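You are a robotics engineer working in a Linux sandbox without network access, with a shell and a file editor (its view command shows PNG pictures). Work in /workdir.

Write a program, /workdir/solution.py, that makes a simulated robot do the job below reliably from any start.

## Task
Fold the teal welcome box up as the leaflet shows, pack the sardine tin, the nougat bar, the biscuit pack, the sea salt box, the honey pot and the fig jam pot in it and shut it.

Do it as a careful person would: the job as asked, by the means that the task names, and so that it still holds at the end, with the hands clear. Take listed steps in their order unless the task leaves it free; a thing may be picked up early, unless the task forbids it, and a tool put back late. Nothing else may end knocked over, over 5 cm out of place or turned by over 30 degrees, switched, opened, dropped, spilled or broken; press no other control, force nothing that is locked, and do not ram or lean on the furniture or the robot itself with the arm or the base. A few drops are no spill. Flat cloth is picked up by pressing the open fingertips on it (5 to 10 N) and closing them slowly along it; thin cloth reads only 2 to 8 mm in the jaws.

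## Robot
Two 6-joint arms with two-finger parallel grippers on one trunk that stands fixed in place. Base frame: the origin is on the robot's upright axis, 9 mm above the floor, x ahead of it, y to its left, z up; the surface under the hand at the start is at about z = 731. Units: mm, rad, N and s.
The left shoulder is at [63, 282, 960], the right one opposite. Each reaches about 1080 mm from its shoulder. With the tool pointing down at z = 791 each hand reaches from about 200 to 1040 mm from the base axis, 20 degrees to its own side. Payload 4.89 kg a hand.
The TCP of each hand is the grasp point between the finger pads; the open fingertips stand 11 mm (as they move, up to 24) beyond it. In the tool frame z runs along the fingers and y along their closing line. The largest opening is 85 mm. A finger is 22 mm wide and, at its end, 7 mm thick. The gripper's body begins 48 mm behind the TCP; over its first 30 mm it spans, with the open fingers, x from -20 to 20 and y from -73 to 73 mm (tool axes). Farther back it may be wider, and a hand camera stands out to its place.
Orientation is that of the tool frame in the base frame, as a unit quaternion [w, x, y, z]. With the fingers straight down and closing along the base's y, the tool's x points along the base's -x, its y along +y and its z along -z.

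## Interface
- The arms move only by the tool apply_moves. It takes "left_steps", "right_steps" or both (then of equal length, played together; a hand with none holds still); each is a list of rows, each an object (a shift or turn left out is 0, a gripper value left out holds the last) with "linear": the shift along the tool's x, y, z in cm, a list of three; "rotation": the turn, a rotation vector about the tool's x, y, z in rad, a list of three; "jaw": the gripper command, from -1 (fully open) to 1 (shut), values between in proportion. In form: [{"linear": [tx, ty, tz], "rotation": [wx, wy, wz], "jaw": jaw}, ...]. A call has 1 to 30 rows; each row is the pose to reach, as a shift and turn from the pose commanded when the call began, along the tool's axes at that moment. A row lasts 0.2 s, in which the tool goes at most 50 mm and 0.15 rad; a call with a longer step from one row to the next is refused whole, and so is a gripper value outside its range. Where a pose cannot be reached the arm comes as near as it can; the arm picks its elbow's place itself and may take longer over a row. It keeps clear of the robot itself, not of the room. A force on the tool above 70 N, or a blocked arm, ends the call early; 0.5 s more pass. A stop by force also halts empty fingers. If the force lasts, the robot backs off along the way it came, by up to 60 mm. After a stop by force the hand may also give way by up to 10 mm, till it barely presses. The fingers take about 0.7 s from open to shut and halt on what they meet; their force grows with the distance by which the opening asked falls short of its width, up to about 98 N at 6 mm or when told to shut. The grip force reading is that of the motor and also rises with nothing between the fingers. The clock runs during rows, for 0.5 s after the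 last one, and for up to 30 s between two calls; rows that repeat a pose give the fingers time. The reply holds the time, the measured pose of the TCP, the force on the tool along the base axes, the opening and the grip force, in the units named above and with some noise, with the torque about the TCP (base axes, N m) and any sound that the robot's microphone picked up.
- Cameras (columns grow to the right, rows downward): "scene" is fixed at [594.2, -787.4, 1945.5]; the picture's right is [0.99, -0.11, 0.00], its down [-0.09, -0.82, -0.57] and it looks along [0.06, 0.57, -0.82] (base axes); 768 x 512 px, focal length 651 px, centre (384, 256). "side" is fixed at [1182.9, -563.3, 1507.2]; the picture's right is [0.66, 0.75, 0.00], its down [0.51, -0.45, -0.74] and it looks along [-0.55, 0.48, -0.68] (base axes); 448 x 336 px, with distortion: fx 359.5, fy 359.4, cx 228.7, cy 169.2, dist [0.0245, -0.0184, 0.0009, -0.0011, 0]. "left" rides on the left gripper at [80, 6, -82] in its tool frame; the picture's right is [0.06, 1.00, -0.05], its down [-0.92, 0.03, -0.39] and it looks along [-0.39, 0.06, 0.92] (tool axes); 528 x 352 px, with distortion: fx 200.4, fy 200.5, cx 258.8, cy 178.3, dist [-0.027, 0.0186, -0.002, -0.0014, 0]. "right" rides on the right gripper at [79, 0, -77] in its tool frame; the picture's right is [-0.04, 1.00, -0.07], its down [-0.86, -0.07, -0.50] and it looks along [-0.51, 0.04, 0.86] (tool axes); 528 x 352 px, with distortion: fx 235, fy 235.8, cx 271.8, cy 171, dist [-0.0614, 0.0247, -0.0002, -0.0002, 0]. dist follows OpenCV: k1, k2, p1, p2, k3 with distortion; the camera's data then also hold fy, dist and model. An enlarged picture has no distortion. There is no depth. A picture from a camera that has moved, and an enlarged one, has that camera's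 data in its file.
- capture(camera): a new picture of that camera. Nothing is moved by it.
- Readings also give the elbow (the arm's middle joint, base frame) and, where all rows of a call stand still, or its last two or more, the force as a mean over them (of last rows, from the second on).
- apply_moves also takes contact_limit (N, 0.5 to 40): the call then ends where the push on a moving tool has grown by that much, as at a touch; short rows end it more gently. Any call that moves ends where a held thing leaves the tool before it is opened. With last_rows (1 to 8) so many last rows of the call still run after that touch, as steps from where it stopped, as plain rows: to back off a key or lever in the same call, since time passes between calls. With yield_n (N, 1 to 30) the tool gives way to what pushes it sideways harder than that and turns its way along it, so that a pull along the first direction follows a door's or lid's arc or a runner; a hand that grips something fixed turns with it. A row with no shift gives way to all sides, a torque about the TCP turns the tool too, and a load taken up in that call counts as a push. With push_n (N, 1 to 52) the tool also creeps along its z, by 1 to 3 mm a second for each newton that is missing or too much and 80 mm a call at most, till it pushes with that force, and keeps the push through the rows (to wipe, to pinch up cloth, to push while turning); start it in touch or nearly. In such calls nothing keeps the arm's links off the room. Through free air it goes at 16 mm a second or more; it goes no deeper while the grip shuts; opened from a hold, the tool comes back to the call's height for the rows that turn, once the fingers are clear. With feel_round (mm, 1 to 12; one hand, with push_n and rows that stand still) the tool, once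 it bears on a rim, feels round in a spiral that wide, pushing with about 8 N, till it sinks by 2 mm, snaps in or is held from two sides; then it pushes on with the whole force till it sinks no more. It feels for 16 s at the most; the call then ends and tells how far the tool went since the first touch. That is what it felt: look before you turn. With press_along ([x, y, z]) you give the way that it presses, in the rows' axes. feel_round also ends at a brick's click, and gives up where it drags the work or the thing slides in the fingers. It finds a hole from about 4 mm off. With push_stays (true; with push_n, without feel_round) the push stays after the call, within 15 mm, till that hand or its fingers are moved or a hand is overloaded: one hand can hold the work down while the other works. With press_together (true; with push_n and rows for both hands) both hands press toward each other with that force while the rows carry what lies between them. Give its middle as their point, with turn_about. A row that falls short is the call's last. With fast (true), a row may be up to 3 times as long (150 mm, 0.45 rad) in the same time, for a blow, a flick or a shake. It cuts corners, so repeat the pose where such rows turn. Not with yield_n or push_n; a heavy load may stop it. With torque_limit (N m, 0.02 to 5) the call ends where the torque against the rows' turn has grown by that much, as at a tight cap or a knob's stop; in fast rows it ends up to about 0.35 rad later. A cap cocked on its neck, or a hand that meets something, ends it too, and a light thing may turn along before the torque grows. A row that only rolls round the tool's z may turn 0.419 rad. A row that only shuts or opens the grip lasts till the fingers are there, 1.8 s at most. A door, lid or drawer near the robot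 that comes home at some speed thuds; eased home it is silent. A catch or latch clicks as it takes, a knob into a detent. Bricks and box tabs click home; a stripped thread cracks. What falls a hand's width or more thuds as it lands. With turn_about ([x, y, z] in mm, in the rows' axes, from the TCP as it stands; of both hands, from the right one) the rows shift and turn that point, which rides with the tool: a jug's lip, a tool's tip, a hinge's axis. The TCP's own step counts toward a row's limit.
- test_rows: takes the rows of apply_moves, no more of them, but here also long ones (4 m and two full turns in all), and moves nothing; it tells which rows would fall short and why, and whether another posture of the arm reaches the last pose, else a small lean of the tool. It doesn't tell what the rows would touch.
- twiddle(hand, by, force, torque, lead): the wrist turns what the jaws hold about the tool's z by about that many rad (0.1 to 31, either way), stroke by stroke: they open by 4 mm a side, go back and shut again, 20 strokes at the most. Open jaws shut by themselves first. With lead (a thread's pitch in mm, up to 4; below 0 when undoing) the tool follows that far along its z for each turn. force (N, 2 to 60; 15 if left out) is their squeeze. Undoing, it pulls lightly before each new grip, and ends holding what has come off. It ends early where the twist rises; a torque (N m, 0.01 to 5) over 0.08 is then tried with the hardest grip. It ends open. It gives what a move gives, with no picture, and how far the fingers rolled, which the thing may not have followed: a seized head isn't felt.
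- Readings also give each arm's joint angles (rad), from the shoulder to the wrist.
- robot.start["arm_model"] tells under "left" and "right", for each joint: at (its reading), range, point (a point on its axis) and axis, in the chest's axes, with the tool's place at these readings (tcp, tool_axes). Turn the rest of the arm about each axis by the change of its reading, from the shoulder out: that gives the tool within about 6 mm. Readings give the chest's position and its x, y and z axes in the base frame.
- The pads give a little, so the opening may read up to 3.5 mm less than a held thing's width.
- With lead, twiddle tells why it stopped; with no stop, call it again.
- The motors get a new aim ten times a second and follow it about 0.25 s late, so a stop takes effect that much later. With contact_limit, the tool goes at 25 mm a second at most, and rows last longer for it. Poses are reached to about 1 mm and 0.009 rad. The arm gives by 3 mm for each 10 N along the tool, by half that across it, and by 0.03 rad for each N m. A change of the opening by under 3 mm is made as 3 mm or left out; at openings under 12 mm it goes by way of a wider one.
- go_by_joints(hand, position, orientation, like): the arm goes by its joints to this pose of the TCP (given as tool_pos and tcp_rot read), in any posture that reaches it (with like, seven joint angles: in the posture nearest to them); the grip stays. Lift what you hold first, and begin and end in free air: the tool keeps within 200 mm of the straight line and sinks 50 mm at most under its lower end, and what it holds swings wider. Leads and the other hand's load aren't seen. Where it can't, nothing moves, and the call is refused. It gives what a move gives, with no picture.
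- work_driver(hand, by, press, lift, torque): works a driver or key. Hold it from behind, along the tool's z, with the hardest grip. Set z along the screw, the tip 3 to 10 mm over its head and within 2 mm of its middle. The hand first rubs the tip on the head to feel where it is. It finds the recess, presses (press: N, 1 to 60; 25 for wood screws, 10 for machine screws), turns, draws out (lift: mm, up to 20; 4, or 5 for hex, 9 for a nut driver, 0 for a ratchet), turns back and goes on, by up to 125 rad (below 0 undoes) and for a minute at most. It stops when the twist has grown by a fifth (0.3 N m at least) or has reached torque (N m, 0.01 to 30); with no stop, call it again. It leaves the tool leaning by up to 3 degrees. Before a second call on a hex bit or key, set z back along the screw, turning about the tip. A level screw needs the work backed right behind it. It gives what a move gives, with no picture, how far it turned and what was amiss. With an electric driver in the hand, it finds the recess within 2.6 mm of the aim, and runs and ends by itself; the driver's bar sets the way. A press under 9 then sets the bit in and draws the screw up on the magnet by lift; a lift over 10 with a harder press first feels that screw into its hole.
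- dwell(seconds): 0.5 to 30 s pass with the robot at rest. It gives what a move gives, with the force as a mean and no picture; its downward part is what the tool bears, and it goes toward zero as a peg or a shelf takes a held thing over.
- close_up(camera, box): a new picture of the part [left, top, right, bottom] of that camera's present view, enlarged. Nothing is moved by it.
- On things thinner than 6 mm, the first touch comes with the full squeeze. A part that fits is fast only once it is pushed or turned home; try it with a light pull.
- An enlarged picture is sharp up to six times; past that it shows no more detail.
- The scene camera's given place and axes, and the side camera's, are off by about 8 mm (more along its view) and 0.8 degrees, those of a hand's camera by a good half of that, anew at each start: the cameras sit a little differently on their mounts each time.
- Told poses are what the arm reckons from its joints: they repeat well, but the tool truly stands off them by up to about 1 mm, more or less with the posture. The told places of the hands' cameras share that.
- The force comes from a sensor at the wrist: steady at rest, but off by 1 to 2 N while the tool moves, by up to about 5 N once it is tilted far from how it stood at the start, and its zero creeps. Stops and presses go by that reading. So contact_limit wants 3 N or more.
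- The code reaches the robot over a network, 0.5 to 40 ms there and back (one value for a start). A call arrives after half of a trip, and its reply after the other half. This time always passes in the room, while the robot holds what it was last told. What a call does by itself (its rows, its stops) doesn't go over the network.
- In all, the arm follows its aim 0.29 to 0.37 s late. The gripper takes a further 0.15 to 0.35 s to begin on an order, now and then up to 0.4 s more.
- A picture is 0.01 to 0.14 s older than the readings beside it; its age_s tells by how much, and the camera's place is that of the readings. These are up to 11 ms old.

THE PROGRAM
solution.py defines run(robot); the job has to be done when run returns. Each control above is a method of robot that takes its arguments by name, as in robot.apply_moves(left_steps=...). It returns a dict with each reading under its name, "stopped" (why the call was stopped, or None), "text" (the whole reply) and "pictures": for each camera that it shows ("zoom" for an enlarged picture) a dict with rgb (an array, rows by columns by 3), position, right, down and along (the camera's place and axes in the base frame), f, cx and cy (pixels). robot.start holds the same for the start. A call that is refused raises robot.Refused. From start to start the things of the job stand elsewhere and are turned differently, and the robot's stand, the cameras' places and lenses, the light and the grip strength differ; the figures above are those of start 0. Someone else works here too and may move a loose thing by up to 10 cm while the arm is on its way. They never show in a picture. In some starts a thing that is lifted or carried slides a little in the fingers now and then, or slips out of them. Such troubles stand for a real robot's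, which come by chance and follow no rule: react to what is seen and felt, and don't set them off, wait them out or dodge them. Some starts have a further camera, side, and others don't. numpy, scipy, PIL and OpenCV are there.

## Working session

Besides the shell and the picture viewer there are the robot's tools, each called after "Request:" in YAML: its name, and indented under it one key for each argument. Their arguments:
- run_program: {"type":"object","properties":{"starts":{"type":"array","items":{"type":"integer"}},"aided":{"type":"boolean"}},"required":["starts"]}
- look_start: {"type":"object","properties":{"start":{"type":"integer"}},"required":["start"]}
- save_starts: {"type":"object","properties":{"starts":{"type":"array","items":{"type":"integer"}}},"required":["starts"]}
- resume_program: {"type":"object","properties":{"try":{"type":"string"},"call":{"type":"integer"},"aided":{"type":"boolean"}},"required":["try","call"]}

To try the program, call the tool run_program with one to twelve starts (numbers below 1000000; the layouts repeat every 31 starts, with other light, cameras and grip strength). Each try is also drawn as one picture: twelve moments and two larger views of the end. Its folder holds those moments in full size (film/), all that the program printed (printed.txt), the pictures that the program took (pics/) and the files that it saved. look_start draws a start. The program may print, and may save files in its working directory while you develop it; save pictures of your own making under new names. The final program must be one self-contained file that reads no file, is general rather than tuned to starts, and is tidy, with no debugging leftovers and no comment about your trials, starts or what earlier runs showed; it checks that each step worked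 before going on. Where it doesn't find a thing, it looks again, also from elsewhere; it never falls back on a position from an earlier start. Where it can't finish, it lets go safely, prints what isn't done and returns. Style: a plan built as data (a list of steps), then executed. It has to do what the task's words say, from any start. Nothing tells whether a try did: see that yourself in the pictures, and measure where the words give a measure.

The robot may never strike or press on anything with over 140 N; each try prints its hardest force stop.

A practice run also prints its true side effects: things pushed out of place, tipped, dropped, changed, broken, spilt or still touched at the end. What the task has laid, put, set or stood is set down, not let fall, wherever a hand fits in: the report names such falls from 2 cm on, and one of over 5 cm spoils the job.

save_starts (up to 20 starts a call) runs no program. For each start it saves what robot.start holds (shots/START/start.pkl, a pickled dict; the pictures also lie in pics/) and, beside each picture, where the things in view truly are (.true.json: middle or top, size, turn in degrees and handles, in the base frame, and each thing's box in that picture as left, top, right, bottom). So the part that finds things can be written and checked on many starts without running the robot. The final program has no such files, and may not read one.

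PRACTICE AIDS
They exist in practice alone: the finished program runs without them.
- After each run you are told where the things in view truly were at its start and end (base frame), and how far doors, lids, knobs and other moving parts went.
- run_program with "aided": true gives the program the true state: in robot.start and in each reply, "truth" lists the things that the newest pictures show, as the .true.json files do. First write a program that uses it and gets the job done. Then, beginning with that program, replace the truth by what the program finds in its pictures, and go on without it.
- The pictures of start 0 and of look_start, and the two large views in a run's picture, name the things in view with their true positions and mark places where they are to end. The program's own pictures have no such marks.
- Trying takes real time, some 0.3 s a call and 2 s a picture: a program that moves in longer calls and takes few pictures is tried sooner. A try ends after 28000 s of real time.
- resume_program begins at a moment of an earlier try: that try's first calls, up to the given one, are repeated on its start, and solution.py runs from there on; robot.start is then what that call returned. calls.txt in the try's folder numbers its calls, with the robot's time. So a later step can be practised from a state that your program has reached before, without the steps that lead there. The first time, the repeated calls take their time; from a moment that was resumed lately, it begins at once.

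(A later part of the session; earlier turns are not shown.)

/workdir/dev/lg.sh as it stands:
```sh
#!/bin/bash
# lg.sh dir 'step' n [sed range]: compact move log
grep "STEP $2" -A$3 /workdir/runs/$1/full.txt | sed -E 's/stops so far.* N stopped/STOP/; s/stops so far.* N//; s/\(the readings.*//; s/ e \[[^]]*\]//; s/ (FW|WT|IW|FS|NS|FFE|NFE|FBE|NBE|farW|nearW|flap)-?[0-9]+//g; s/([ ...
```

Request:
run_program:
  starts: [58,61,62,65,66,67,68,69,73,74]
  aided: true

```text
start 58: the program ran to its end; ended at 911 s after 497 calls; force stops 0; side effects: none; picture: runs/073_start58/film.png
truly, at the start (base frame, mm): teal welcome box middle [730.0, -182.0, 733.0], turned 159.0 degrees; sardine tin middle [784.0, 74.0, 742.0], turned -95.0 degrees; teal welcome box inside top [729.0, -184.0, 734.0], turned 159.0 degrees; nougat bar middle [793.0, -607.0, 743.0], turned 136.0 degrees; biscuit pack middle [690.0, -691.0, 745.0], turned -25.0 degrees; sea salt box middle [879.0, 216.0, 747.0], turned -107.0 degrees; honey pot middle [755.0, 157.0, 749.0], turned 110.0 degrees; fig jam pot middle [598.0, -553.0, 749.0], turned 56.0 degrees; teal welcome box right front ear middle [657.0, -34.0, 733.0], turned to -0.0 degrees (shut 90.0, open 0.0); teal welcome box right lid wing middle [548.0, -349.0, 733.0], turned to 0.0 degrees (shut 90.0, open 0.0); teal welcome box lid flap middle [616.0, -480.0, 733.0], turned to 0.0 degrees (shut 90.0, open 0.0); teal welcome box inner wall middle [790.0, -27.0, 733.0], turned to -0.0 degrees (shut 90.0, open 0.0); teal welcome box wall top middle [780.0, -52.0, 733.0], turned to -0.0 degrees (shut 90.0, open 0.0); teal welcome box lid middle [652.0, -385.0, 733.0], turned to 0.0 degrees (shut 90.0, open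 0.0); teal welcome box front wall middle [770.0, -78.0, 733.0], turned to -0.0 degrees (shut 90.0, open 0.0); teal welcome box right side middle [617.0, -139.0, 733.0], turned to 0.0 degrees (shut 90.0, open 0.0)
truly, at the end (base frame, mm): teal welcome box middle [718.0, -130.0, 733.0], turned 159.0 degrees; sardine tin middle [772.0, -115.0, 745.0], turned -21.0 degrees; teal welcome box inside top [717.0, -132.0, 734.0], turned 159.0 degrees; nougat bar middle [719.0, -196.0, 746.0], turned 159.0 degrees; biscuit pack middle [682.0, -82.0, 748.0], turned -21.0 degrees; sea salt box middle [653.0, -147.0, 750.0], turned -111.0 degrees; honey pot middle [764.0, -165.0, 752.0], turned 133.0 degrees; fig jam pot middle [709.0, -146.0, 752.0], turned 112.0 degrees; teal welcome box back wall middle [687.0, -211.0, 757.0], turned to 89.8 degrees (shut 90.0, open 0.0); teal welcome box right back ear middle [623.0, -184.0, 758.0], turned to 89.6 degrees (shut 90.0, open 0.0); teal welcome box left back ear middle [753.0, -233.0, 757.0], turned to 89.6 degrees (shut 90.0, open 0.0); teal welcome box lid middle [716.0, -135.0, 782.0], turned to 90.0 degrees (shut 90.0, open 0.0)
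truly, parts that move: teal welcome box right front ear turns from 90 (shut) to 0 (open) degrees: -0 at the start, -62.8 to 114.2 on the way, 89.6 at the end; teal welcome box right lid wing turns from 90 (shut) to 0 (open) degrees: 0 at the start, 0 to 153.2 on the way, 89.2 at the end; teal welcome box lid flap turns from 90 (shut) to 0 (open) degrees: 0 at the start, -4.1 to 115.5 on the way, 90.1 at the end; teal welcome box inner wall turns from 90 (shut) to 0 (open) degrees: -0 at the start, -0 to 109.6 on the way, 97.7 at the end; teal welcome box wall top turns from 90 (shut) to 0 (open) degrees: -0 at the start, -0 to 98.2 on the way, 81.4 at the end; teal welcome box lid turns from 90 (shut) to 0 (open) degrees: 0 at the start, -0.8 to 90 on the way, 90 at the end; teal welcome box front wall turns from 90 (shut) to 0 (open) degrees: -0 at the start, -0 to 90.5 on the way, 89.5 at the end; teal welcome box right side turns from 90 (shut) to 0 (open) degrees: 0 at the start, 0 to 157.1 on the way, 89.1 at the end
The box is folded, packed and shut.

start 61: the program ran to its end; ended at 819 s after 451 calls; force stops 0; side effects: none; picture: runs/073_start61/film.png
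truly, at the start (base frame, mm): teal welcome box middle [778.0, -50.0, 739.0], turned 175.0 degrees; sardine tin middle [800.0, 429.0, 749.0], turned 159.0 degrees; teal welcome box inside top [778.0, -51.0, 741.0], turned 175.0 degrees; nougat bar middle [771.0, -523.0, 748.0], turned 104.0 degrees; biscuit pack middle [751.0, 279.0, 752.0], turned 141.0 degrees; sea salt box middle [935.0, -401.0, 754.0], turned 16.0 degrees; honey pot middle [1006.0, -387.0, 755.0], turned -9.0 degrees; fig jam pot middle [690.0, 336.0, 755.0], turned -156.0 degrees; teal welcome box lid flap middle [752.0, -367.0, 739.0], turned to 0.0 degrees (shut 90.0, open 0.0); teal welcome box right front ear middle [667.0, 72.0, 739.0], turned to -0.0 degrees (shut 90.0, open 0.0); teal welcome box right lid wing middle [650.0, -260.0, 739.0], turned to 0.0 degrees (shut 90.0, open 0.0); teal welcome box lid middle [760.0, -266.0, 739.0], turned to 0.0 degrees (shut 90.0, open 0.0); teal welcome box inner wall middle [792.0, 116.0, 739.0], turned to -0.0 degrees (shut 90.0, open 0.0); teal welcome box wall top middle [790.0, 89.0, 739.0], turned to -0.0 degrees (shut 90.0, open 0.0); teal welcome box front wall middle [788.0, 61.0, 739.0], turned to -0.0 degrees (shut 90.0, open 0.0); teal welcome box left lid wing middle [871.0, -279.0, 739.0], turned to 0.0 degrees (shut 90.0, open 0.0)
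truly, at the end (base frame, mm): teal welcome box middle [765.0, -52.0, 739.0], turned 167.0 degrees; sardine tin middle [814.0, -31.0, 752.0], turned 167.0 degrees; teal welcome box inside top [764.0, -53.0, 741.0], turned 167.0 degrees; nougat bar middle [775.0, -117.0, 751.0], turned 167.0 degrees; biscuit pack middle [725.0, -10.0, 755.0], turned 166.0 degrees; sea salt box middle [702.0, -76.0, 757.0], turned -13.0 degrees; honey pot middle [814.0, -80.0, 758.0], turned 56.0 degrees; fig jam pot middle [758.0, -68.0, 758.0], turned -169.0 degrees
truly, parts that move: teal welcome box lid flap turns from 90 (shut) to 0 (open) degrees: 0 at the start, -1.6 to 116.4 on the way, 86.8 at the end; teal welcome box right front ear turns from 90 (shut) to 0 (open) degrees: -0 at the start, -71.1 to 113.2 on the way, 89.6 at the end; teal welcome box right lid wing turns from 90 (shut) to 0 (open) degrees: 0 at the start, 0 to 150.4 on the way, 87.8 at the end; teal welcome box lid turns from 90 (shut) to 0 (open) degrees: 0 at the start, -0.2 to 92.9 on the way, 92.9 at the end; teal welcome box inner wall turns from 90 (shut) to 0 (open) degrees: -0 at the start, -0 to 108.7 on the way, 98.1 at the end; teal welcome box wall top turns from 90 (shut) to 0 (open) degrees: -0 at the start, -0 to 98.4 on the way, 80.9 at the end; teal welcome box front wall turns from 90 (shut) to 0 (open) degrees: -0 at the start, -0 to 90.7 on the way, 89.5 at the end; teal welcome box left lid wing turns from 90 (shut) to 0 (open) degrees: 0 at the start, 0 to 165.6 on the way, 87.8 at the end
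The box is folded, packed and shut.

start 62: the program ran to its end; ended at 990 s after 536 calls; force stops 0; side effects: none; picture: runs/073_start62/film.png
truly, at the start (base frame, mm): teal welcome box middle [733.0, 115.0, 733.0], turned -147.0 degrees; sardine tin middle [669.0, 377.0, 743.0], turned -80.0 degrees; teal welcome box inside top [734.0, 114.0, 734.0], turned -147.0 degrees; nougat bar middle [782.0, -407.0, 742.0], turned 5.0 degrees; biscuit pack middle [745.0, -329.0, 745.0], turned 122.0 degrees; sea salt box middle [598.0, 366.0, 748.0], turned -25.0 degrees; honey pot middle [649.0, 534.0, 749.0], turned 168.0 degrees; fig jam pot middle [857.0, -305.0, 749.0], turned -38.0 degrees; teal welcome box right back ear middle [693.0, -44.0, 733.0], turned to 0.0 degrees (shut 90.0, open 0.0); teal welcome box inner wall middle [642.0, 254.0, 733.0], turned to -0.0 degrees (shut 90.0, open 0.0); teal welcome box wall top middle [657.0, 231.0, 733.0], turned to -0.0 degrees (shut 90.0, open 0.0); teal welcome box right lid wing middle [762.0, -130.0, 733.0], turned to 0.0 degrees (shut 90.0, open 0.0); teal welcome box right side middle [632.0, 49.0, 733.0], turned to 0.0 degrees (shut 90.0, open 0.0); teal welcome box front wall middle [672.0, 208.0, 733.0], turned to -0.0 degrees (shut 90.0, open 0.0); teal welcome box right front ear middle [570.0, 143.0, 733.0], turned to -0.0 degrees (shut 90.0, open 0.0); teal welcome box left front ear middle [772.0, 276.0, 733.0], turned to -0.0 degrees (shut 90.0, open 0.0)
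truly, at the end (base frame, mm): teal welcome box middle [741.0, 99.0, 733.0], turned -158.0 degrees; sardine tin middle [764.0, 143.0, 746.0], turned 21.0 degrees; teal welcome box inside top [741.0, 98.0, 734.0], turned -158.0 degrees; nougat bar middle [786.0, 50.0, 745.0], turned 22.0 degrees; biscuit pack middle [687.0, 110.0, 748.0], turned -158.0 degrees; fig jam pot middle [745.0, 77.0, 752.0], turned -41.0 degrees; teal welcome box wall top middle [709.0, 177.0, 782.0], turned to 80.7 degrees (shut 90.0, open 0.0); teal welcome box front wall middle [708.0, 180.0, 757.0], turned to 89.5 degrees (shut 90.0, open 0.0); teal welcome box inner wall middle [711.0, 173.0, 759.0], turned to 98.3 degrees (shut 90.0, open 0.0); teal welcome box lid flap middle [712.0, 169.0, 762.0], turned to 87.1 degrees (shut 90.0, open 0.0); teal welcome box left front ear middle [772.0, 202.0, 757.0], turned to 89.6 degrees (shut 90.0, open 0.0); tennis ball middle [872.0, 479.0, 768.0], turned -95.0 degrees
truly, parts that move: teal welcome box right back ear turns from 90 (shut) to 0 (open) degrees: 0 at the start, -67.9 to 116.1 on the way, 83.9 at the end; teal welcome box inner wall turns from 90 (shut) to 0 (open) degrees: -0 at the start, -0 to 109.5 on the way, 98.3 at the end; teal welcome box wall top turns from 90 (shut) to 0 (open) degrees: -0 at the start, -0 to 98.5 on the way, 80.7 at the end; teal welcome box right lid wing turns from 90 (shut) to 0 (open) degrees: 0 at the start, 0 to 154.3 on the way, 90.3 at the end; teal welcome box right side turns from 90 (shut) to 0 (open) degrees: 0 at the start, 0 to 158.7 on the way, 89.2 at the end; teal welcome box front wall turns from 90 (shut) to 0 (open) degrees: -0 at the start, -0 to 90.6 on the way, 89.5 at the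 end; teal welcome box right front ear turns from 90 (shut) to 0 (open) degrees: -0 at the start, -67.9 to 113.6 on the way, 89.6 at the end; teal welcome box left front ear turns from 90 (shut) to 0 (open) degrees: -0 at the start, -61 to 114.1 on the way, 89.6 at the end
Trying again: it slipped out of the fingers.
The box is folded, packed and shut.

start 65: the program ran to its end; ended at 908 s after 490 calls; force stops 0; side effects: none; picture: runs/073_start65/film.png
truly, at the start (base frame, mm): teal welcome box middle [773.0, 15.0, 735.0], turned 176.0 degrees; sardine tin middle [731.0, 343.0, 744.0], turned -148.0 degrees; teal welcome box inside top [773.0, 14.0, 736.0], turned 176.0 degrees; nougat bar middle [684.0, -384.0, 744.0], turned 159.0 degrees; biscuit pack middle [628.0, -458.0, 748.0], turned -87.0 degrees; sea salt box middle [874.0, -385.0, 750.0], turned 2.0 degrees; honey pot middle [627.0, 311.0, 752.0], turned 121.0 degrees; fig jam pot middle [748.0, 432.0, 752.0], turned 50.0 degrees; teal welcome box right front ear middle [661.0, 137.0, 735.0], turned to -0.0 degrees (shut 90.0, open 0.0); teal welcome box inner wall middle [786.0, 181.0, 735.0], turned to -0.0 degrees (shut 90.0, open 0.0); teal welcome box wall top middle [784.0, 154.0, 735.0], turned to -0.0 degrees (shut 90.0, open 0.0); teal welcome box front wall middle [782.0, 126.0, 735.0], turned to -0.0 degrees (shut 90.0, open 0.0); teal welcome box right side middle [652.0, 25.0, 735.0], turned to 0.0 degrees (shut 90.0, open 0.0); teal welcome box lid flap middle [749.0, -303.0, 735.0], turned to 0.0 degrees (shut 90.0, open 0.0); teal welcome box right lid wing middle [646.0, -196.0, 735.0], turned to 0.0 degrees (shut 90.0, open 0.0); teal welcome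 box left front ear middle [903.0, 118.0, 735.0], turned to -0.0 degrees (shut 90.0, open 0.0)
truly, at the end (base frame, mm): teal welcome box middle [739.0, 42.0, 735.0], turned 174.0 degrees; sardine tin middle [785.0, 74.0, 747.0], turned 173.0 degrees; teal welcome box inside top [739.0, 41.0, 736.0], turned 174.0 degrees; nougat bar middle [757.0, -20.0, 747.0], turned 174.0 degrees; biscuit pack middle [694.0, 81.0, 751.0], turned -6.0 degrees; sea salt box middle [679.0, 12.0, 753.0], turned -6.0 degrees; fig jam pot middle [733.0, 28.0, 755.0], turned 28.0 degrees; teal welcome box right front ear middle [681.0, 133.0, 760.0], turned to 89.6 degrees (shut 90.0, open 0.0)
truly, parts that move: teal welcome box right front ear turns from 90 (shut) to 0 (open) degrees: -0 at the start, -62.8 to 112.5 on the way, 89.6 at the end; teal welcome box inner wall turns from 90 (shut) to 0 (open) degrees: -0 at the start, -0 to 110.2 on the way, 97.8 at the end; teal welcome box wall top turns from 90 (shut) to 0 (open) degrees: -0 at the start, -0 to 87.6 on the way, 81.3 at the end; teal welcome box front wall turns from 90 (shut) to 0 (open) degrees: -0 at the start, -0 to 90.7 on the way, 89.5 at the end; teal welcome box right side turns from 90 (shut) to 0 (open) degrees: 0 at the start, 0 to 157.1 on the way, 89.1 at the end; teal welcome box lid flap turns from 90 (shut) to 0 (open) degrees: 0 at the start, -3.9 to 116 on the way, 90.4 at the end; teal welcome box right lid wing turns from 90 (shut) to 0 (open) degrees: 0 at the start, 0 to 154.4 on the way, 91 at the end; teal welcome box left front ear turns from 90 (shut) to 0 (open) degrees: -0 at the start, -59.4 to 113.6 on the way, 89.6 at the end
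The box is folded, packed and shut.

start 66: the program ran to its end; ended at 507 s after 232 calls; force stops 0; side effects: none; picture: runs/073_start66/film.png
truly, at the start (base frame, mm): teal welcome box middle [764.0, 85.0, 747.0], turned 171.0 degrees; sardine tin middle [898.0, -281.0, 757.0], turned 58.0 degrees; teal welcome box inside top [764.0, 83.0, 749.0], turned 171.0 degrees; nougat bar middle [664.0, 416.0, 757.0], turned 2.0 degrees; biscuit pack middle [985.0, -238.0, 761.0], turned 97.0 degrees; sea salt box middle [675.0, 497.0, 763.0], turned 66.0 degrees; honey pot middle [699.0, -347.0, 764.0], turned -169.0 degrees; fig jam pot middle [762.0, 455.0, 764.0], turned 164.0 degrees; teal welcome box lid flap middle [715.0, -230.0, 747.0], turned to 0.0 degrees (shut 90.0, open 0.0); teal welcome box right front ear middle [662.0, 214.0, 747.0], turned to -0.0 degrees (shut 90.0, open 0.0); teal welcome box right lid wing middle [620.0, -116.0, 747.0], turned to 0.0 degrees (shut 90.0, open 0.0); teal welcome box lid middle [731.0, -130.0, 747.0], turned to 0.0 degrees (shut 90.0, open 0.0); teal welcome box inner wall middle [789.0, 249.0, 747.0], turned to -0.0 degrees (shut 90.0, open 0.0); teal welcome box wall top middle [785.0, 222.0, 747.0], turned to -0.0 degrees (shut 90.0, open 0.0); tennis ball middle [873.0, 404.0, 783.0], turned -93.0 degrees; teal welcome box front wall middle [781.0, 195.0, 747.0], turned to -0.0 degrees (shut 90.0, open 0.0)
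truly, at the end (base frame, mm): teal welcome box middle [770.0, 139.0, 747.0], turned 160.0 degrees; sardine tin middle [898.0, -281.0, 757.0], turned 58.0 degrees; teal welcome box inside top [770.0, 137.0, 749.0], turned 160.0 degrees; nougat bar middle [664.0, 416.0, 757.0], turned 2.0 degrees; biscuit pack middle [985.0, -238.0, 761.0], turned 97.0 degrees; sea salt box middle [675.0, 497.0, 763.0], turned 66.0 degrees; honey pot middle [699.0, -347.0, 764.0], turned -169.0 degrees; fig jam pot middle [762.0, 455.0, 764.0], turned 164.0 degrees; teal welcome box lid flap middle [700.0, -51.0, 943.0], turned to 1.3 degrees (shut 90.0, open 0.0); teal welcome box right front ear middle [736.0, 241.0, 773.0], turned to 89.6 degrees (shut 90.0, open 0.0); teal welcome box wall top middle [799.0, 217.0, 797.0], turned to 80.9 degrees (shut 90.0, open 0.0); teal welcome box right side middle [679.0, 173.0, 772.0], turned to 88.7 degrees (shut 90.0, open 0.0); tennis ball middle [873.0, 404.0, 783.0], turned -93.0 degrees; teal welcome box front wall middle [801.0, 220.0, 772.0], turned to 89.5 degrees (shut 90.0, open 0.0); teal welcome box inner wall middle [798.0, 214.0, 773.0], turned to 98.2 degrees (shut 90.0, open 0.0); teal welcome box right lid wing middle [636.0, 35.0, 862.0], turned to 96.3 degrees (shut 90.0, open 0.0)
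truly, parts that move: teal welcome box lid flap turns from 90 (shut) to 0 (open) degrees: 0 at the start, -4.1 to 2.6 on the way, 1.3 at the end; teal welcome box right front ear turns from 90 (shut) to 0 (open) degrees: -0 at the start, -72 to 110.8 on the way, 89.6 at the end; teal welcome box right lid wing turns from 90 (shut) to 0 (open) degrees: 0 at the start, -11.9 to 141.4 on the way, 96.3 at the end; teal welcome box lid turns from 90 (shut) to 0 (open) degrees: 0 at the start, 0 to 57.5 on the way, 28.5 at the end; teal welcome box inner wall turns from 90 (shut) to 0 (open) degrees: -0 at the start, -0 to 109.5 on the way, 98.2 at the end; teal welcome box wall top turns from 90 (shut) to 0 (open) degrees: -0 at the start, -0 to 99.1 on the way, 80.9 at the end; teal welcome box front wall turns from 90 (shut) to 0 (open) degrees: -0 at the start, -0 to 90.8 on the way, 89.5 at the end; teal welcome box right side turns from 90 (shut) to 0 (open) degrees: 0 at the start, 0 to 159.1 on the way, 88.7 at the end
Trying again: the near wing does not stay in.
Stopped: the near wing does not stay in. Not done: fold the near wing in; fold the flap; pack the sardine tin; pack the nougat bar; pack the biscuit pack; pack the sea salt box; pack the honey pot; pack the fig jam pot; shut the lid; leave the box clear of the table's edge.

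start 67: the program ran to its end; ended at 852 s after 456 calls; force stops 0; side effects: none; picture: runs/073_start67/film.png
truly, at the start (base frame, mm): teal welcome box middle [798.0, 41.0, 742.0], turned 169.0 degrees; sardine tin middle [810.0, -365.0, 753.0], turned -141.0 degrees; teal welcome box inside top [797.0, 39.0, 744.0], turned 169.0 degrees; nougat bar middle [700.0, -348.0, 752.0], turned -55.0 degrees; biscuit pack middle [795.0, -507.0, 755.0], turned -29.0 degrees; sea salt box middle [732.0, 326.0, 759.0], turned -52.0 degrees; honey pot middle [947.0, 237.0, 761.0], turned 71.0 degrees; fig jam pot middle [739.0, 406.0, 761.0], turned 61.0 degrees; teal welcome box right lid wing middle [646.0, -153.0, 742.0], turned to 0.0 degrees (shut 90.0, open 0.0); teal welcome box lid flap middle [735.0, -272.0, 742.0], turned to 0.0 degrees (shut 90.0, open 0.0); teal welcome box right front ear middle [701.0, 175.0, 742.0], turned to -0.0 degrees (shut 90.0, open 0.0); teal welcome box lid middle [755.0, -172.0, 742.0], turned to 0.0 degrees (shut 90.0, open 0.0); teal welcome box right back ear middle [657.0, -44.0, 742.0], turned to 0.0 degrees (shut 90.0, open 0.0); teal welcome box inner wall middle [830.0, 204.0, 742.0], turned to -0.0 degrees (shut 90.0, open 0.0); teal welcome box wall top middle [825.0, 177.0, 742.0], turned to -0.0 degrees (shut 90.0, open 0.0); teal welcome box back wall middle [776.0, -68.0, 742.0], turned to -0.0 degrees (shut 90.0, open 0.0)
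truly, at the end (base frame, mm): teal welcome box middle [774.0, 44.0, 742.0], turned 148.0 degrees; sardine tin middle [826.0, 49.0, 756.0], turned 148.0 degrees; teal welcome box inside top [774.0, 43.0, 744.0], turned 148.0 degrees; nougat bar middle [762.0, -22.0, 755.0], turned -32.0 degrees; biscuit pack middle [750.0, 99.0, 758.0], turned -32.0 degrees; sea salt box middle [707.0, 41.0, 762.0], turned -32.0 degrees; honey pot middle [811.0, -2.0, 764.0], turned 128.0 degrees; fig jam pot middle [760.0, 28.0, 764.0], turned 44.0 degrees
truly, parts that move: teal welcome box right lid wing turns from 90 (shut) to 0 (open) degrees: 0 at the start, 0 to 162.4 on the way, 88.7 at the end; teal welcome box lid flap turns from 90 (shut) to 0 (open) degrees: 0 at the start, -3.2 to 115.7 on the way, 87.4 at the end; teal welcome box right front ear turns from 90 (shut) to 0 (open) degrees: -0 at the start, -64.1 to 111.8 on the way, 89.6 at the end; teal welcome box lid turns from 90 (shut) to 0 (open) degrees: 0 at the start, 0 to 92.1 on the way, 92.1 at the end; teal welcome box right back ear turns from 90 (shut) to 0 (open) degrees: 0 at the start, -64.1 to 117.2 on the way, 85.1 at the end; teal welcome box inner wall turns from 90 (shut) to 0 (open) degrees: -0 at the start, -0 to 109.5 on the way, 97.7 at the end; teal welcome box wall top turns from 90 (shut) to 0 (open) degrees: -0 at the start, -0 to 99.1 on the way, 81.4 at the end; teal welcome box back wall turns from 90 (shut) to 0 (open) degrees: -0 at the start, -0 to 90.5 on the way, 87.4 at the end
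The box is folded, packed and shut.

start 68: the program ran to its end; ended at 913 s after 492 calls; force stops 0; side effects: none; picture: runs/073_start68/film.png
truly, at the start (base frame, mm): teal welcome box middle [718.0, 176.0, 736.0], turned -166.0 degrees; sardine tin middle [953.0, -217.0, 746.0], turned -134.0 degrees; teal welcome box inside top [718.0, 174.0, 737.0], turned -166.0 degrees; nougat bar middle [862.0, -396.0, 745.0], turned -3.0 degrees; biscuit pack middle [753.0, -229.0, 749.0], turned 75.0 degrees; sea salt box middle [709.0, 551.0, 752.0], turned -16.0 degrees; honey pot middle [631.0, 445.0, 752.0], turned -144.0 degrees; fig jam pot middle [579.0, 370.0, 752.0], turned -96.0 degrees; tennis ball middle [794.0, 468.0, 771.0], turned -131.0 degrees; teal welcome box inner wall middle [678.0, 338.0, 736.0], turned to -0.0 degrees (shut 90.0, open 0.0); teal welcome box wall top middle [685.0, 311.0, 736.0], turned to -0.0 degrees (shut 90.0, open 0.0); grey lost property dish middle [794.0, 468.0, 747.0], turned -131.0 degrees; teal welcome box front wall middle [691.0, 284.0, 736.0], turned to -0.0 degrees (shut 90.0, open 0.0); teal welcome box left front ear middle [809.0, 314.0, 736.0], turned to -0.0 degrees (shut 90.0, open 0.0); teal welcome box right front ear middle [574.0, 256.0, 736.0], turned to -0.0 degrees (shut 90.0, open 0.0); teal welcome box right lid wing middle [662.0, -65.0, 736.0], turned to 0.0 degrees (shut 90.0, open 0.0)
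truly, at the end (base frame, mm): teal welcome box middle [722.0, 174.0, 736.0], turned -167.0 degrees; sardine tin middle [759.0, 216.0, 749.0], turned -167.0 degrees; teal welcome box inside top [723.0, 172.0, 737.0], turned -167.0 degrees; nougat bar middle [759.0, 120.0, 748.0], turned 13.0 degrees; biscuit pack middle [671.0, 192.0, 752.0], turned 13.0 degrees; sea salt box middle [678.0, 126.0, 755.0], turned 13.0 degrees; honey pot middle [781.0, 170.0, 755.0], turned 135.0 degrees; fig jam pot middle [723.0, 156.0, 755.0], turned -99.0 degrees; teal welcome box wall top middle [703.0, 255.0, 786.0], turned to 80.9 degrees (shut 90.0, open 0.0); teal welcome box right front ear middle [638.0, 240.0, 761.0], turned to 89.6 degrees (shut 90.0, open 0.0); teal welcome box front wall middle [703.0, 259.0, 761.0], turned to 89.5 degrees (shut 90.0, open 0.0); teal welcome box lid flap middle [705.0, 247.0, 765.0], turned to 87.2 degrees (shut 90.0, open 0.0); teal welcome box inner wall middle [704.0, 252.0, 762.0], turned to 98.1 degrees (shut 90.0, open 0.0); tennis ball middle [794.0, 468.0, 771.0], turned -131.0 degrees; teal welcome box left front ear middle [769.0, 271.0, 761.0], turned to 89.6 degrees (shut 90.0, open 0.0); teal welcome box lid middle [724.0, 167.0, 785.0], turned to 92.5 degrees (shut 90.0, open 0.0)
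truly, parts that move: teal welcome box inner wall turns from 90 (shut) to 0 (open) degrees: -0 at the start, -0 to 109.8 on the way, 98.1 at the end; teal welcome box wall top turns from 90 (shut) to 0 (open) degrees: -0 at the start, -0 to 98.5 on the way, 80.9 at the end; teal welcome box front wall turns from 90 (shut) to 0 (open) degrees: -0 at the start, -0 to 90.5 on the way, 89.5 at the end; teal welcome box left front ear turns from 90 (shut) to 0 (open) degrees: -0 at the start, -58.1 to 113.8 on the way, 89.6 at the end; teal welcome box right front ear turns from 90 (shut) to 0 (open) degrees: -0 at the start, -66 to 113.3 on the way, 89.6 at the end; teal welcome box right lid wing turns from 90 (shut) to 0 (open) degrees: 0 at the start, 0 to 152.2 on the way, 89.4 at the end; teal welcome box right side turns from 90 (shut) to 0 (open) degrees: 0 at the start, 0 to 157.9 on the way, 89.2 at the end; teal welcome box right back ear turns from 90 (shut) to 0 (open) degrees: 0 at the start, -65.9 to 117.6 on the way, 88.6 at the end
The box is folded, packed and shut.

start 69: the program ran to its end; ended at 997 s after 551 calls; force stops 0; side effects: none; picture: runs/073_start69/film.png
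truly, at the start (base frame, mm): teal welcome box middle [767.0, 137.0, 751.0], turned -168.0 degrees; sardine tin middle [714.0, 361.0, 761.0], turned -15.0 degrees; teal welcome box inside top [768.0, 136.0, 752.0], turned -168.0 degrees; nougat bar middle [697.0, -356.0, 761.0], turned 28.0 degrees; biscuit pack middle [828.0, 496.0, 765.0], turned 28.0 degrees; sea salt box middle [921.0, -230.0, 765.0], turned -29.0 degrees; honey pot middle [837.0, -313.0, 769.0], turned 2.0 degrees; fig jam pot middle [877.0, 403.0, 769.0], turned 139.0 degrees; teal welcome box right lid wing middle [704.0, -101.0, 751.0], turned to 0.0 degrees (shut 90.0, open 0.0); teal welcome box right back ear middle [672.0, 4.0, 751.0], turned to 0.0 degrees (shut 90.0, open 0.0); teal welcome box lid middle [812.0, -75.0, 751.0], turned to 0.0 degrees (shut 90.0, open 0.0); teal welcome box lid flap middle [833.0, -175.0, 751.0], turned to 0.0 degrees (shut 90.0, open 0.0)
truly, at the end (base frame, mm): teal welcome box middle [768.0, 132.0, 751.0], turned -172.0 degrees; sardine tin middle [806.0, 168.0, 764.0], turned 8.0 degrees; teal welcome box inside top [768.0, 130.0, 752.0], turned -172.0 degrees; nougat bar middle [801.0, 73.0, 764.0], turned 8.0 degrees; biscuit pack middle [714.0, 157.0, 768.0], turned 8.0 degrees; sea salt box middle [719.0, 85.0, 768.0], turned 8.0 degrees; honey pot middle [825.0, 118.0, 772.0], turned 86.0 degrees; fig jam pot middle [768.0, 113.0, 772.0], turned 24.0 degrees; teal welcome box wall top middle [757.0, 214.0, 800.0], turned to 81.3 degrees (shut 90.0, open 0.0); teal welcome box front wall middle [756.0, 218.0, 776.0], turned to 89.5 degrees (shut 90.0, open 0.0); teal welcome box inner wall middle [757.0, 210.0, 777.0], turned to 97.8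 degrees (shut 90.0, open 0.0); teal welcome box lid flap middle [758.0, 206.0, 780.0], turned to 87.0 degrees (shut 90.0, open 0.0)
truly, parts that move: teal welcome box right lid wing turns from 90 (shut) to 0 (open) degrees: 0 at the start, 0 to 154.8 on the way, 90.7 at the end; teal welcome box right back ear turns from 90 (shut) to 0 (open) degrees: 0 at the start, -69.8 to 115.1 on the way, 88.6 at the end; teal welcome box lid turns from 90 (shut) to 0 (open) degrees: 0 at the start, 0 to 92.6 on the way, 92.6 at the end; teal welcome box lid flap turns from 90 (shut) to 0 (open) degrees: 0 at the start, -2.6 to 117 on the way, 87 at the end; teal welcome box inner wall turns from 90 (shut) to 0 (open) degrees: -0 at the start, -0 to 108.1 on the way, 97.8 at the end; teal welcome box right front ear turns from 90 (shut) to 0 (open) degrees: -0 at the start, -69.9 to 96.1 on the way, 89.6 at the end; teal welcome box wall top turns from 90 (shut) to 0 (open) degrees: -0 at the start, -0 to 98.7 on the way, 81.3 at the end; teal welcome box front wall turns from 90 (shut) to 0 (open) degrees: -0 at the start, -0 to 90.7 on the way, 89.5 at the end
Trying again: the views of the box do not agree.
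Trying again: the views of the box do not agree.
Trying again: it slipped out of the fingers.
The box is folded, packed and shut.

start 73: the program ran to its end; ended at 840 s after 453 calls; force stops 0; side effects: none; picture: runs/073_start73/film.png
truly, at the start (base frame, mm): teal welcome box middle [718.0, 46.0, 747.0], turned 161.0 degrees; sardine tin middle [975.0, -193.0, 756.0], turned 29.0 degrees; teal welcome box inside top [717.0, 45.0, 748.0], turned 161.0 degrees; nougat bar middle [738.0, -381.0, 757.0], turned 39.0 degrees; biscuit pack middle [616.0, 556.0, 760.0], turned 8.0 degrees; sea salt box middle [925.0, -318.0, 761.0], turned 158.0 degrees; honey pot middle [577.0, 396.0, 763.0], turned -145.0 degrees; fig jam pot middle [865.0, 409.0, 763.0], turned 156.0 degrees; teal welcome box lid flap middle [614.0, -255.0, 747.0], turned to 0.0 degrees (shut 90.0, open 0.0); teal welcome box left lid wing middle [751.0, -198.0, 747.0], turned to 0.0 degrees (shut 90.0, open 0.0); teal welcome box lid middle [647.0, -159.0, 747.0], turned to 0.0 degrees (shut 90.0, open 0.0); tennis ball middle [729.0, 534.0, 782.0], turned -78.0 degrees; teal welcome box right front ear middle [640.0, 192.0, 747.0], turned to -0.0 degrees (shut 90.0, open 0.0); teal welcome box right lid wing middle [541.0, -126.0, 747.0], turned to 0.0 degrees (shut 90.0, open 0.0); teal welcome box left back ear middle [796.0, -98.0, 747.0], turned to 0.0 degrees (shut 90.0, open 0.0); teal welcome box back wall middle [682.0, -59.0, 747.0], turned to -0.0 degrees (shut 90.0, open 0.0)
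truly, at the end (base frame, mm): teal welcome box middle [722.0, 59.0, 747.0], turned 160.0 degrees; sardine tin middle [774.0, 75.0, 759.0], turned -20.0 degrees; nougat bar middle [723.0, -9.0, 760.0], turned -20.0 degrees; biscuit pack middle [686.0, 108.0, 763.0], turned -20.0 degrees; sea salt box middle [656.0, 43.0, 764.0], turned 160.0 degrees; honey pot middle [767.0, 22.0, 766.0], turned 105.0 degrees; fig jam pot middle [714.0, 42.0, 766.0], turned 122.0 degrees; tennis ball middle [729.0, 534.0, 782.0], turned -78.0 degrees; grey lost property dish middle [729.0, 534.0, 758.0], turned -78.0 degrees; teal welcome box wall top middle [751.0, 137.0, 796.0], turned to 80.8 degrees (shut 90.0, open 0.0)
truly, parts that move: teal welcome box lid flap turns from 90 (shut) to 0 (open) degrees: 0 at the start, -1.8 to 117 on the way, 89.3 at the end; teal welcome box left lid wing turns from 90 (shut) to 0 (open) degrees: 0 at the start, 0 to 156.7 on the way, 91.7 at the end; teal welcome box lid turns from 90 (shut) to 0 (open) degrees: 0 at the start, 0 to 90.7 on the way, 90.7 at the end; teal welcome box right front ear turns from 90 (shut) to 0 (open) degrees: -0 at the start, -64.1 to 112.4 on the way, 89.8 at the end; teal welcome box right lid wing turns from 90 (shut) to 0 (open) degrees: 0 at the start, 0 to 154.2 on the way, 90.8 at the end; teal welcome box left back ear turns from 90 (shut) to 0 (open) degrees: 0 at the start, -63.4 to 116.2 on the way, 88.7 at the end; teal welcome box back wall turns from 90 (shut) to 0 (open) degrees: -0 at the start, -0.3 to 90.5 on the way, 89.2 at the end; teal welcome box right side turns from 90 (shut) to 0 (open) degrees: 0 at the start, 0 to 157.3 on the way, 89.1 at the end
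The box is folded, packed and shut.

start 74: the program ran to its end; ended at 837 s after 459 calls; force stops 0; side effects: none; picture: runs/073_start74/film.png
truly, at the start (base frame, mm): teal welcome box middle [787.0, 23.0, 745.0], turned 163.0 degrees; sardine tin middle [740.0, -367.0, 755.0], turned -17.0 degrees; teal welcome box inside top [787.0, 22.0, 746.0], turned 163.0 degrees; nougat bar middle [630.0, -375.0, 755.0], turned -140.0 degrees; biscuit pack middle [736.0, 294.0, 759.0], turned -6.0 degrees; sea salt box middle [847.0, 332.0, 760.0], turned -23.0 degrees; honey pot middle [821.0, 241.0, 762.0], turned 21.0 degrees; fig jam pot middle [986.0, -350.0, 762.0], turned -27.0 degrees; teal welcome box right lid wing middle [616.0, -154.0, 745.0], turned to 0.0 degrees (shut 90.0, open 0.0); teal welcome box lid flap middle [693.0, -281.0, 745.0], turned to 0.0 degrees (shut 90.0, open 0.0); teal welcome box lid middle [723.0, -184.0, 745.0], turned to 0.0 degrees (shut 90.0, open 0.0); teal welcome box right front ear middle [705.0, 167.0, 745.0], turned to -0.0 degrees (shut 90.0, open 0.0); teal welcome box right back ear middle [639.0, -46.0, 745.0], turned to 0.0 degrees (shut 90.0, open 0.0); teal welcome box right side middle [672.0, 59.0, 745.0], turned to 0.0 degrees (shut 90.0, open 0.0); teal welcome box back wall middle [754.0, -83.0, 745.0], turned to -0.0 degrees (shut 90.0, open 0.0); teal welcome box left lid wing middle [828.0, -220.0, 745.0], turned to 0.0 degrees (shut 90.0, open 0.0)
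truly, at the end (base frame, mm): teal welcome box middle [771.0, 6.0, 745.0], turned 147.0 degrees; sardine tin middle [822.0, 8.0, 758.0], turned -33.0 degrees; teal welcome box inside top [770.0, 4.0, 746.0], turned 147.0 degrees; nougat bar middle [757.0, -60.0, 758.0], turned 146.0 degrees; biscuit pack middle [747.0, 61.0, 762.0], turned -34.0 degrees; sea salt box middle [704.0, 5.0, 763.0], turned -34.0 degrees; honey pot middle [805.0, -42.0, 765.0], turned 92.0 degrees; fig jam pot middle [756.0, -10.0, 765.0], turned -13.0 degrees
truly, parts that move: teal welcome box right lid wing turns from 90 (shut) to 0 (open) degrees: 0 at the start, 0 to 154.2 on the way, 89 at the end; teal welcome box lid flap turns from 90 (shut) to 0 (open) degrees: 0 at the start, -2.7 to 116 on the way, 86.9 at the end; teal welcome box lid turns from 90 (shut) to 0 (open) degrees: 0 at the start, 0 to 92.7 on the way, 92.7 at the end; teal welcome box right front ear turns from 90 (shut) to 0 (open) degrees: -0 at the start, -66.2 to 112 on the way, 89.6 at the end; teal welcome box right back ear turns from 90 (shut) to 0 (open) degrees: 0 at the start, -66.1 to 115.6 on the way, 84.3 at the end; teal welcome box right side turns from 90 (shut) to 0 (open) degrees: 0 at the start, 0 to 157.7 on the way, 89.2 at the end; teal welcome box back wall turns from 90 (shut) to 0 (open) degrees: -0 at the start, -0.1 to 90.5 on the way, 87.4 at the end; teal welcome box left lid wing turns from 90 (shut) to 0 (open) degrees: 0 at the start, 0 to 168.8 on the way, 90.3 at the end
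The box is folded, packed and shut.
```

```bash
cd /workdir && grep '^c' runs/073_start66/full.txt && dev/lg.sh 073_start66 'fold_wing' 30
```

```text
c0 t50 find_blank   |  e0,0,0
c23 t50 make_room   |  e0,0,0
c24 t98 near side NS~89/86 | NS86 NFE-34 NBE-34 e3,-0,0
c49 t118 draw_closer   | NS86 NFE-34 e0,-1,0
c59 t157 far side FS=89/86 | FS86 FFE-32 FBE-32 NS86 NBE-34 e-0,-1,-1
c83 t170 far front ear FFE~89/86 | FS81 FFE86 FBE-32 NS86 NBE-34 e-0,-1,-1
c89 t183 near front ear NFE~86/82 | FS81 FBE-32 NS75 NFE82 NBE-34 e-0,-1,-1
c95 t212 raise_front  FW=43/42 WT=46/38 | FW42 WT38 IW4 FS87 FBE-32 NS86 NBE-34 e1,-1,-1
c106 t256 roll_front   | FW90 WT81 IW98 FS89 FFE90 NS89 NFE90 e1,0,-1
c136 t285 far back ear FBE~88/86 | FW90 WT81 IW98 FS89 FFE90 FBE86 NS89 NFE90 e-2,1,-0
c151 t298 near back ear NBE=86/85 | FW90 WT81 IW98 FS89 FFE90 NS89 NFE90 NBE85 e-2,1,-0
c157 t321 raise_back  BW=7/? lid=29/? | FW90 WT81 IW98 flap1 FS89 FFE90 NS89 NFE90 e-0,3,-0
c165 t347 take_lid   | FW90 WT81 IW98 lid26 FFE90 NS89 NFE90 e1,0,-0
c179 t370 far wing farW=96/88 | BW42 lid47 FS89 FBE86 farW88 NBE85 e-25,14,-0
c187 t498 near wing nearW=86/85 nearW=83/92 nearW=83/95 nearW=83/96 nearW=83/96 nearW=83/96 | WT81 BW34 lid56 FBE85 farW88 NBE84 nearW96 e41,18,-0
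STEP fold_wing far wing after call 179
 c180 l [-137 42 204] F [-1 1 -0] w0.0/17 BW63 lid26
 c181 l [-132 147 209] F [-1 2 -0] w0.0/18 BW63 lid26
 c182 l [-115 84 160] F [-8 4 11] w0.0/18 BW43 lid47
 c184 l [-127 42 195] F [-1 1 -0] w0.0/18 BW42 lid47
 c185 l [-146 5 195] F [-2 2 -0] w0.0/17 BW42 lid47
c179 far wing farW=96/88 | BW42 lid47 e-25,14,-0
STEP fold_wing near wing after call 187
 c188 l [136 42 204] F [-2 1 -1] w0.0/18 BW42 lid47
 c189 l [132 146 208] F [-1 -3 0] w0.0/18 BW42 lid47
 c190 l [115 85 155] F [5 2 9] w0.0/18 BW41 lid48
 c192 l [127 42 194] F [-2 1 -1] w0.0/17 BW33 lid56
 c193 l [36 5 194] F [-1 2 -1] w0.0/18 BW33 lid56
 c195 l [137 42 204] F [-1 1 -0] w0.0/18 BW33 lid56
 c196 l [119 105 155] F [-1 1 -0] w0.0/17 BW33 lid56
 c199 l [126 42 195] F [-1 2 -1] w0.0/18 BW33 lid56
 c200 l [37 4 195] F [-1 1 -0] w0.0/18 BW33 lid56
 c202 l [136 42 205] F [-2 1 -0] w0.0/18 BW33 lid56
 c203 l [120 104 154] F [-1 1 -0] w0.0/17 BW33 lid56
 c206 l [126 42 195] F [-1 2 -0] w0.0/18 BW33 lid56
 c207 l [37 5 194] F [-1 1 -1] w0.0/18 BW33 lid56
 c209 l [137 42 205] F [-2 1 -0] w0.0/18 BW33 lid56
 c210 l [119 104 156] F [-1 1 -1] w0.0/18 BW33 lid56
 c212 l [126 42 195] F [-2 1 -1] w0.0/18 BW33 lid56
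 c213 l [36 5 194] F [-1 1 -0] w0.0/18 BW33 lid56
 c215 l [136 42 205] F [-1 2 -0] w0.0/18 BW33 lid56
 c216 l [121 103 155] F [-2 1 -0] w0.0/18 BW33 lid56
 c219 l [127 42 195] F [-1 1 -1] w0.0/18 BW33 lid56
 c220 l [37 6 195] F [-1 1 -0] w0.0/18 BW33 lid56
 c222 l [137 42 205] F [-2 2 -0] w0.0/18 BW33 lid56
 c223 l [120 103 156] F [-1 1 -0] w0.0/18 BW33 lid56
 c226 l [127 41 195] F [-1 2 -0] w0.0/18 BW34 lid56
 c227 l [36 4 195] F [-1 2 -0] w0.0/18 BW34 lid56
c187 near wing nearW=86/85 nearW=83/92 nearW=83/95 nearW=83/96 nearW=83/96 nearW=83/96 | BW34 lid56 e41,18,-0
 c230 r [0 112 184] F [0 -0 0] w17.9/0 BW42 lid33
 c231 r [1 111 261] F [0 -0 0] w17.9/0 BW37 lid28
 c232 l [190 -291 350] F [0 0 0] w0.0/18
 c232 r [74 500 350] F [0 -0 -0] w0.0/18
```

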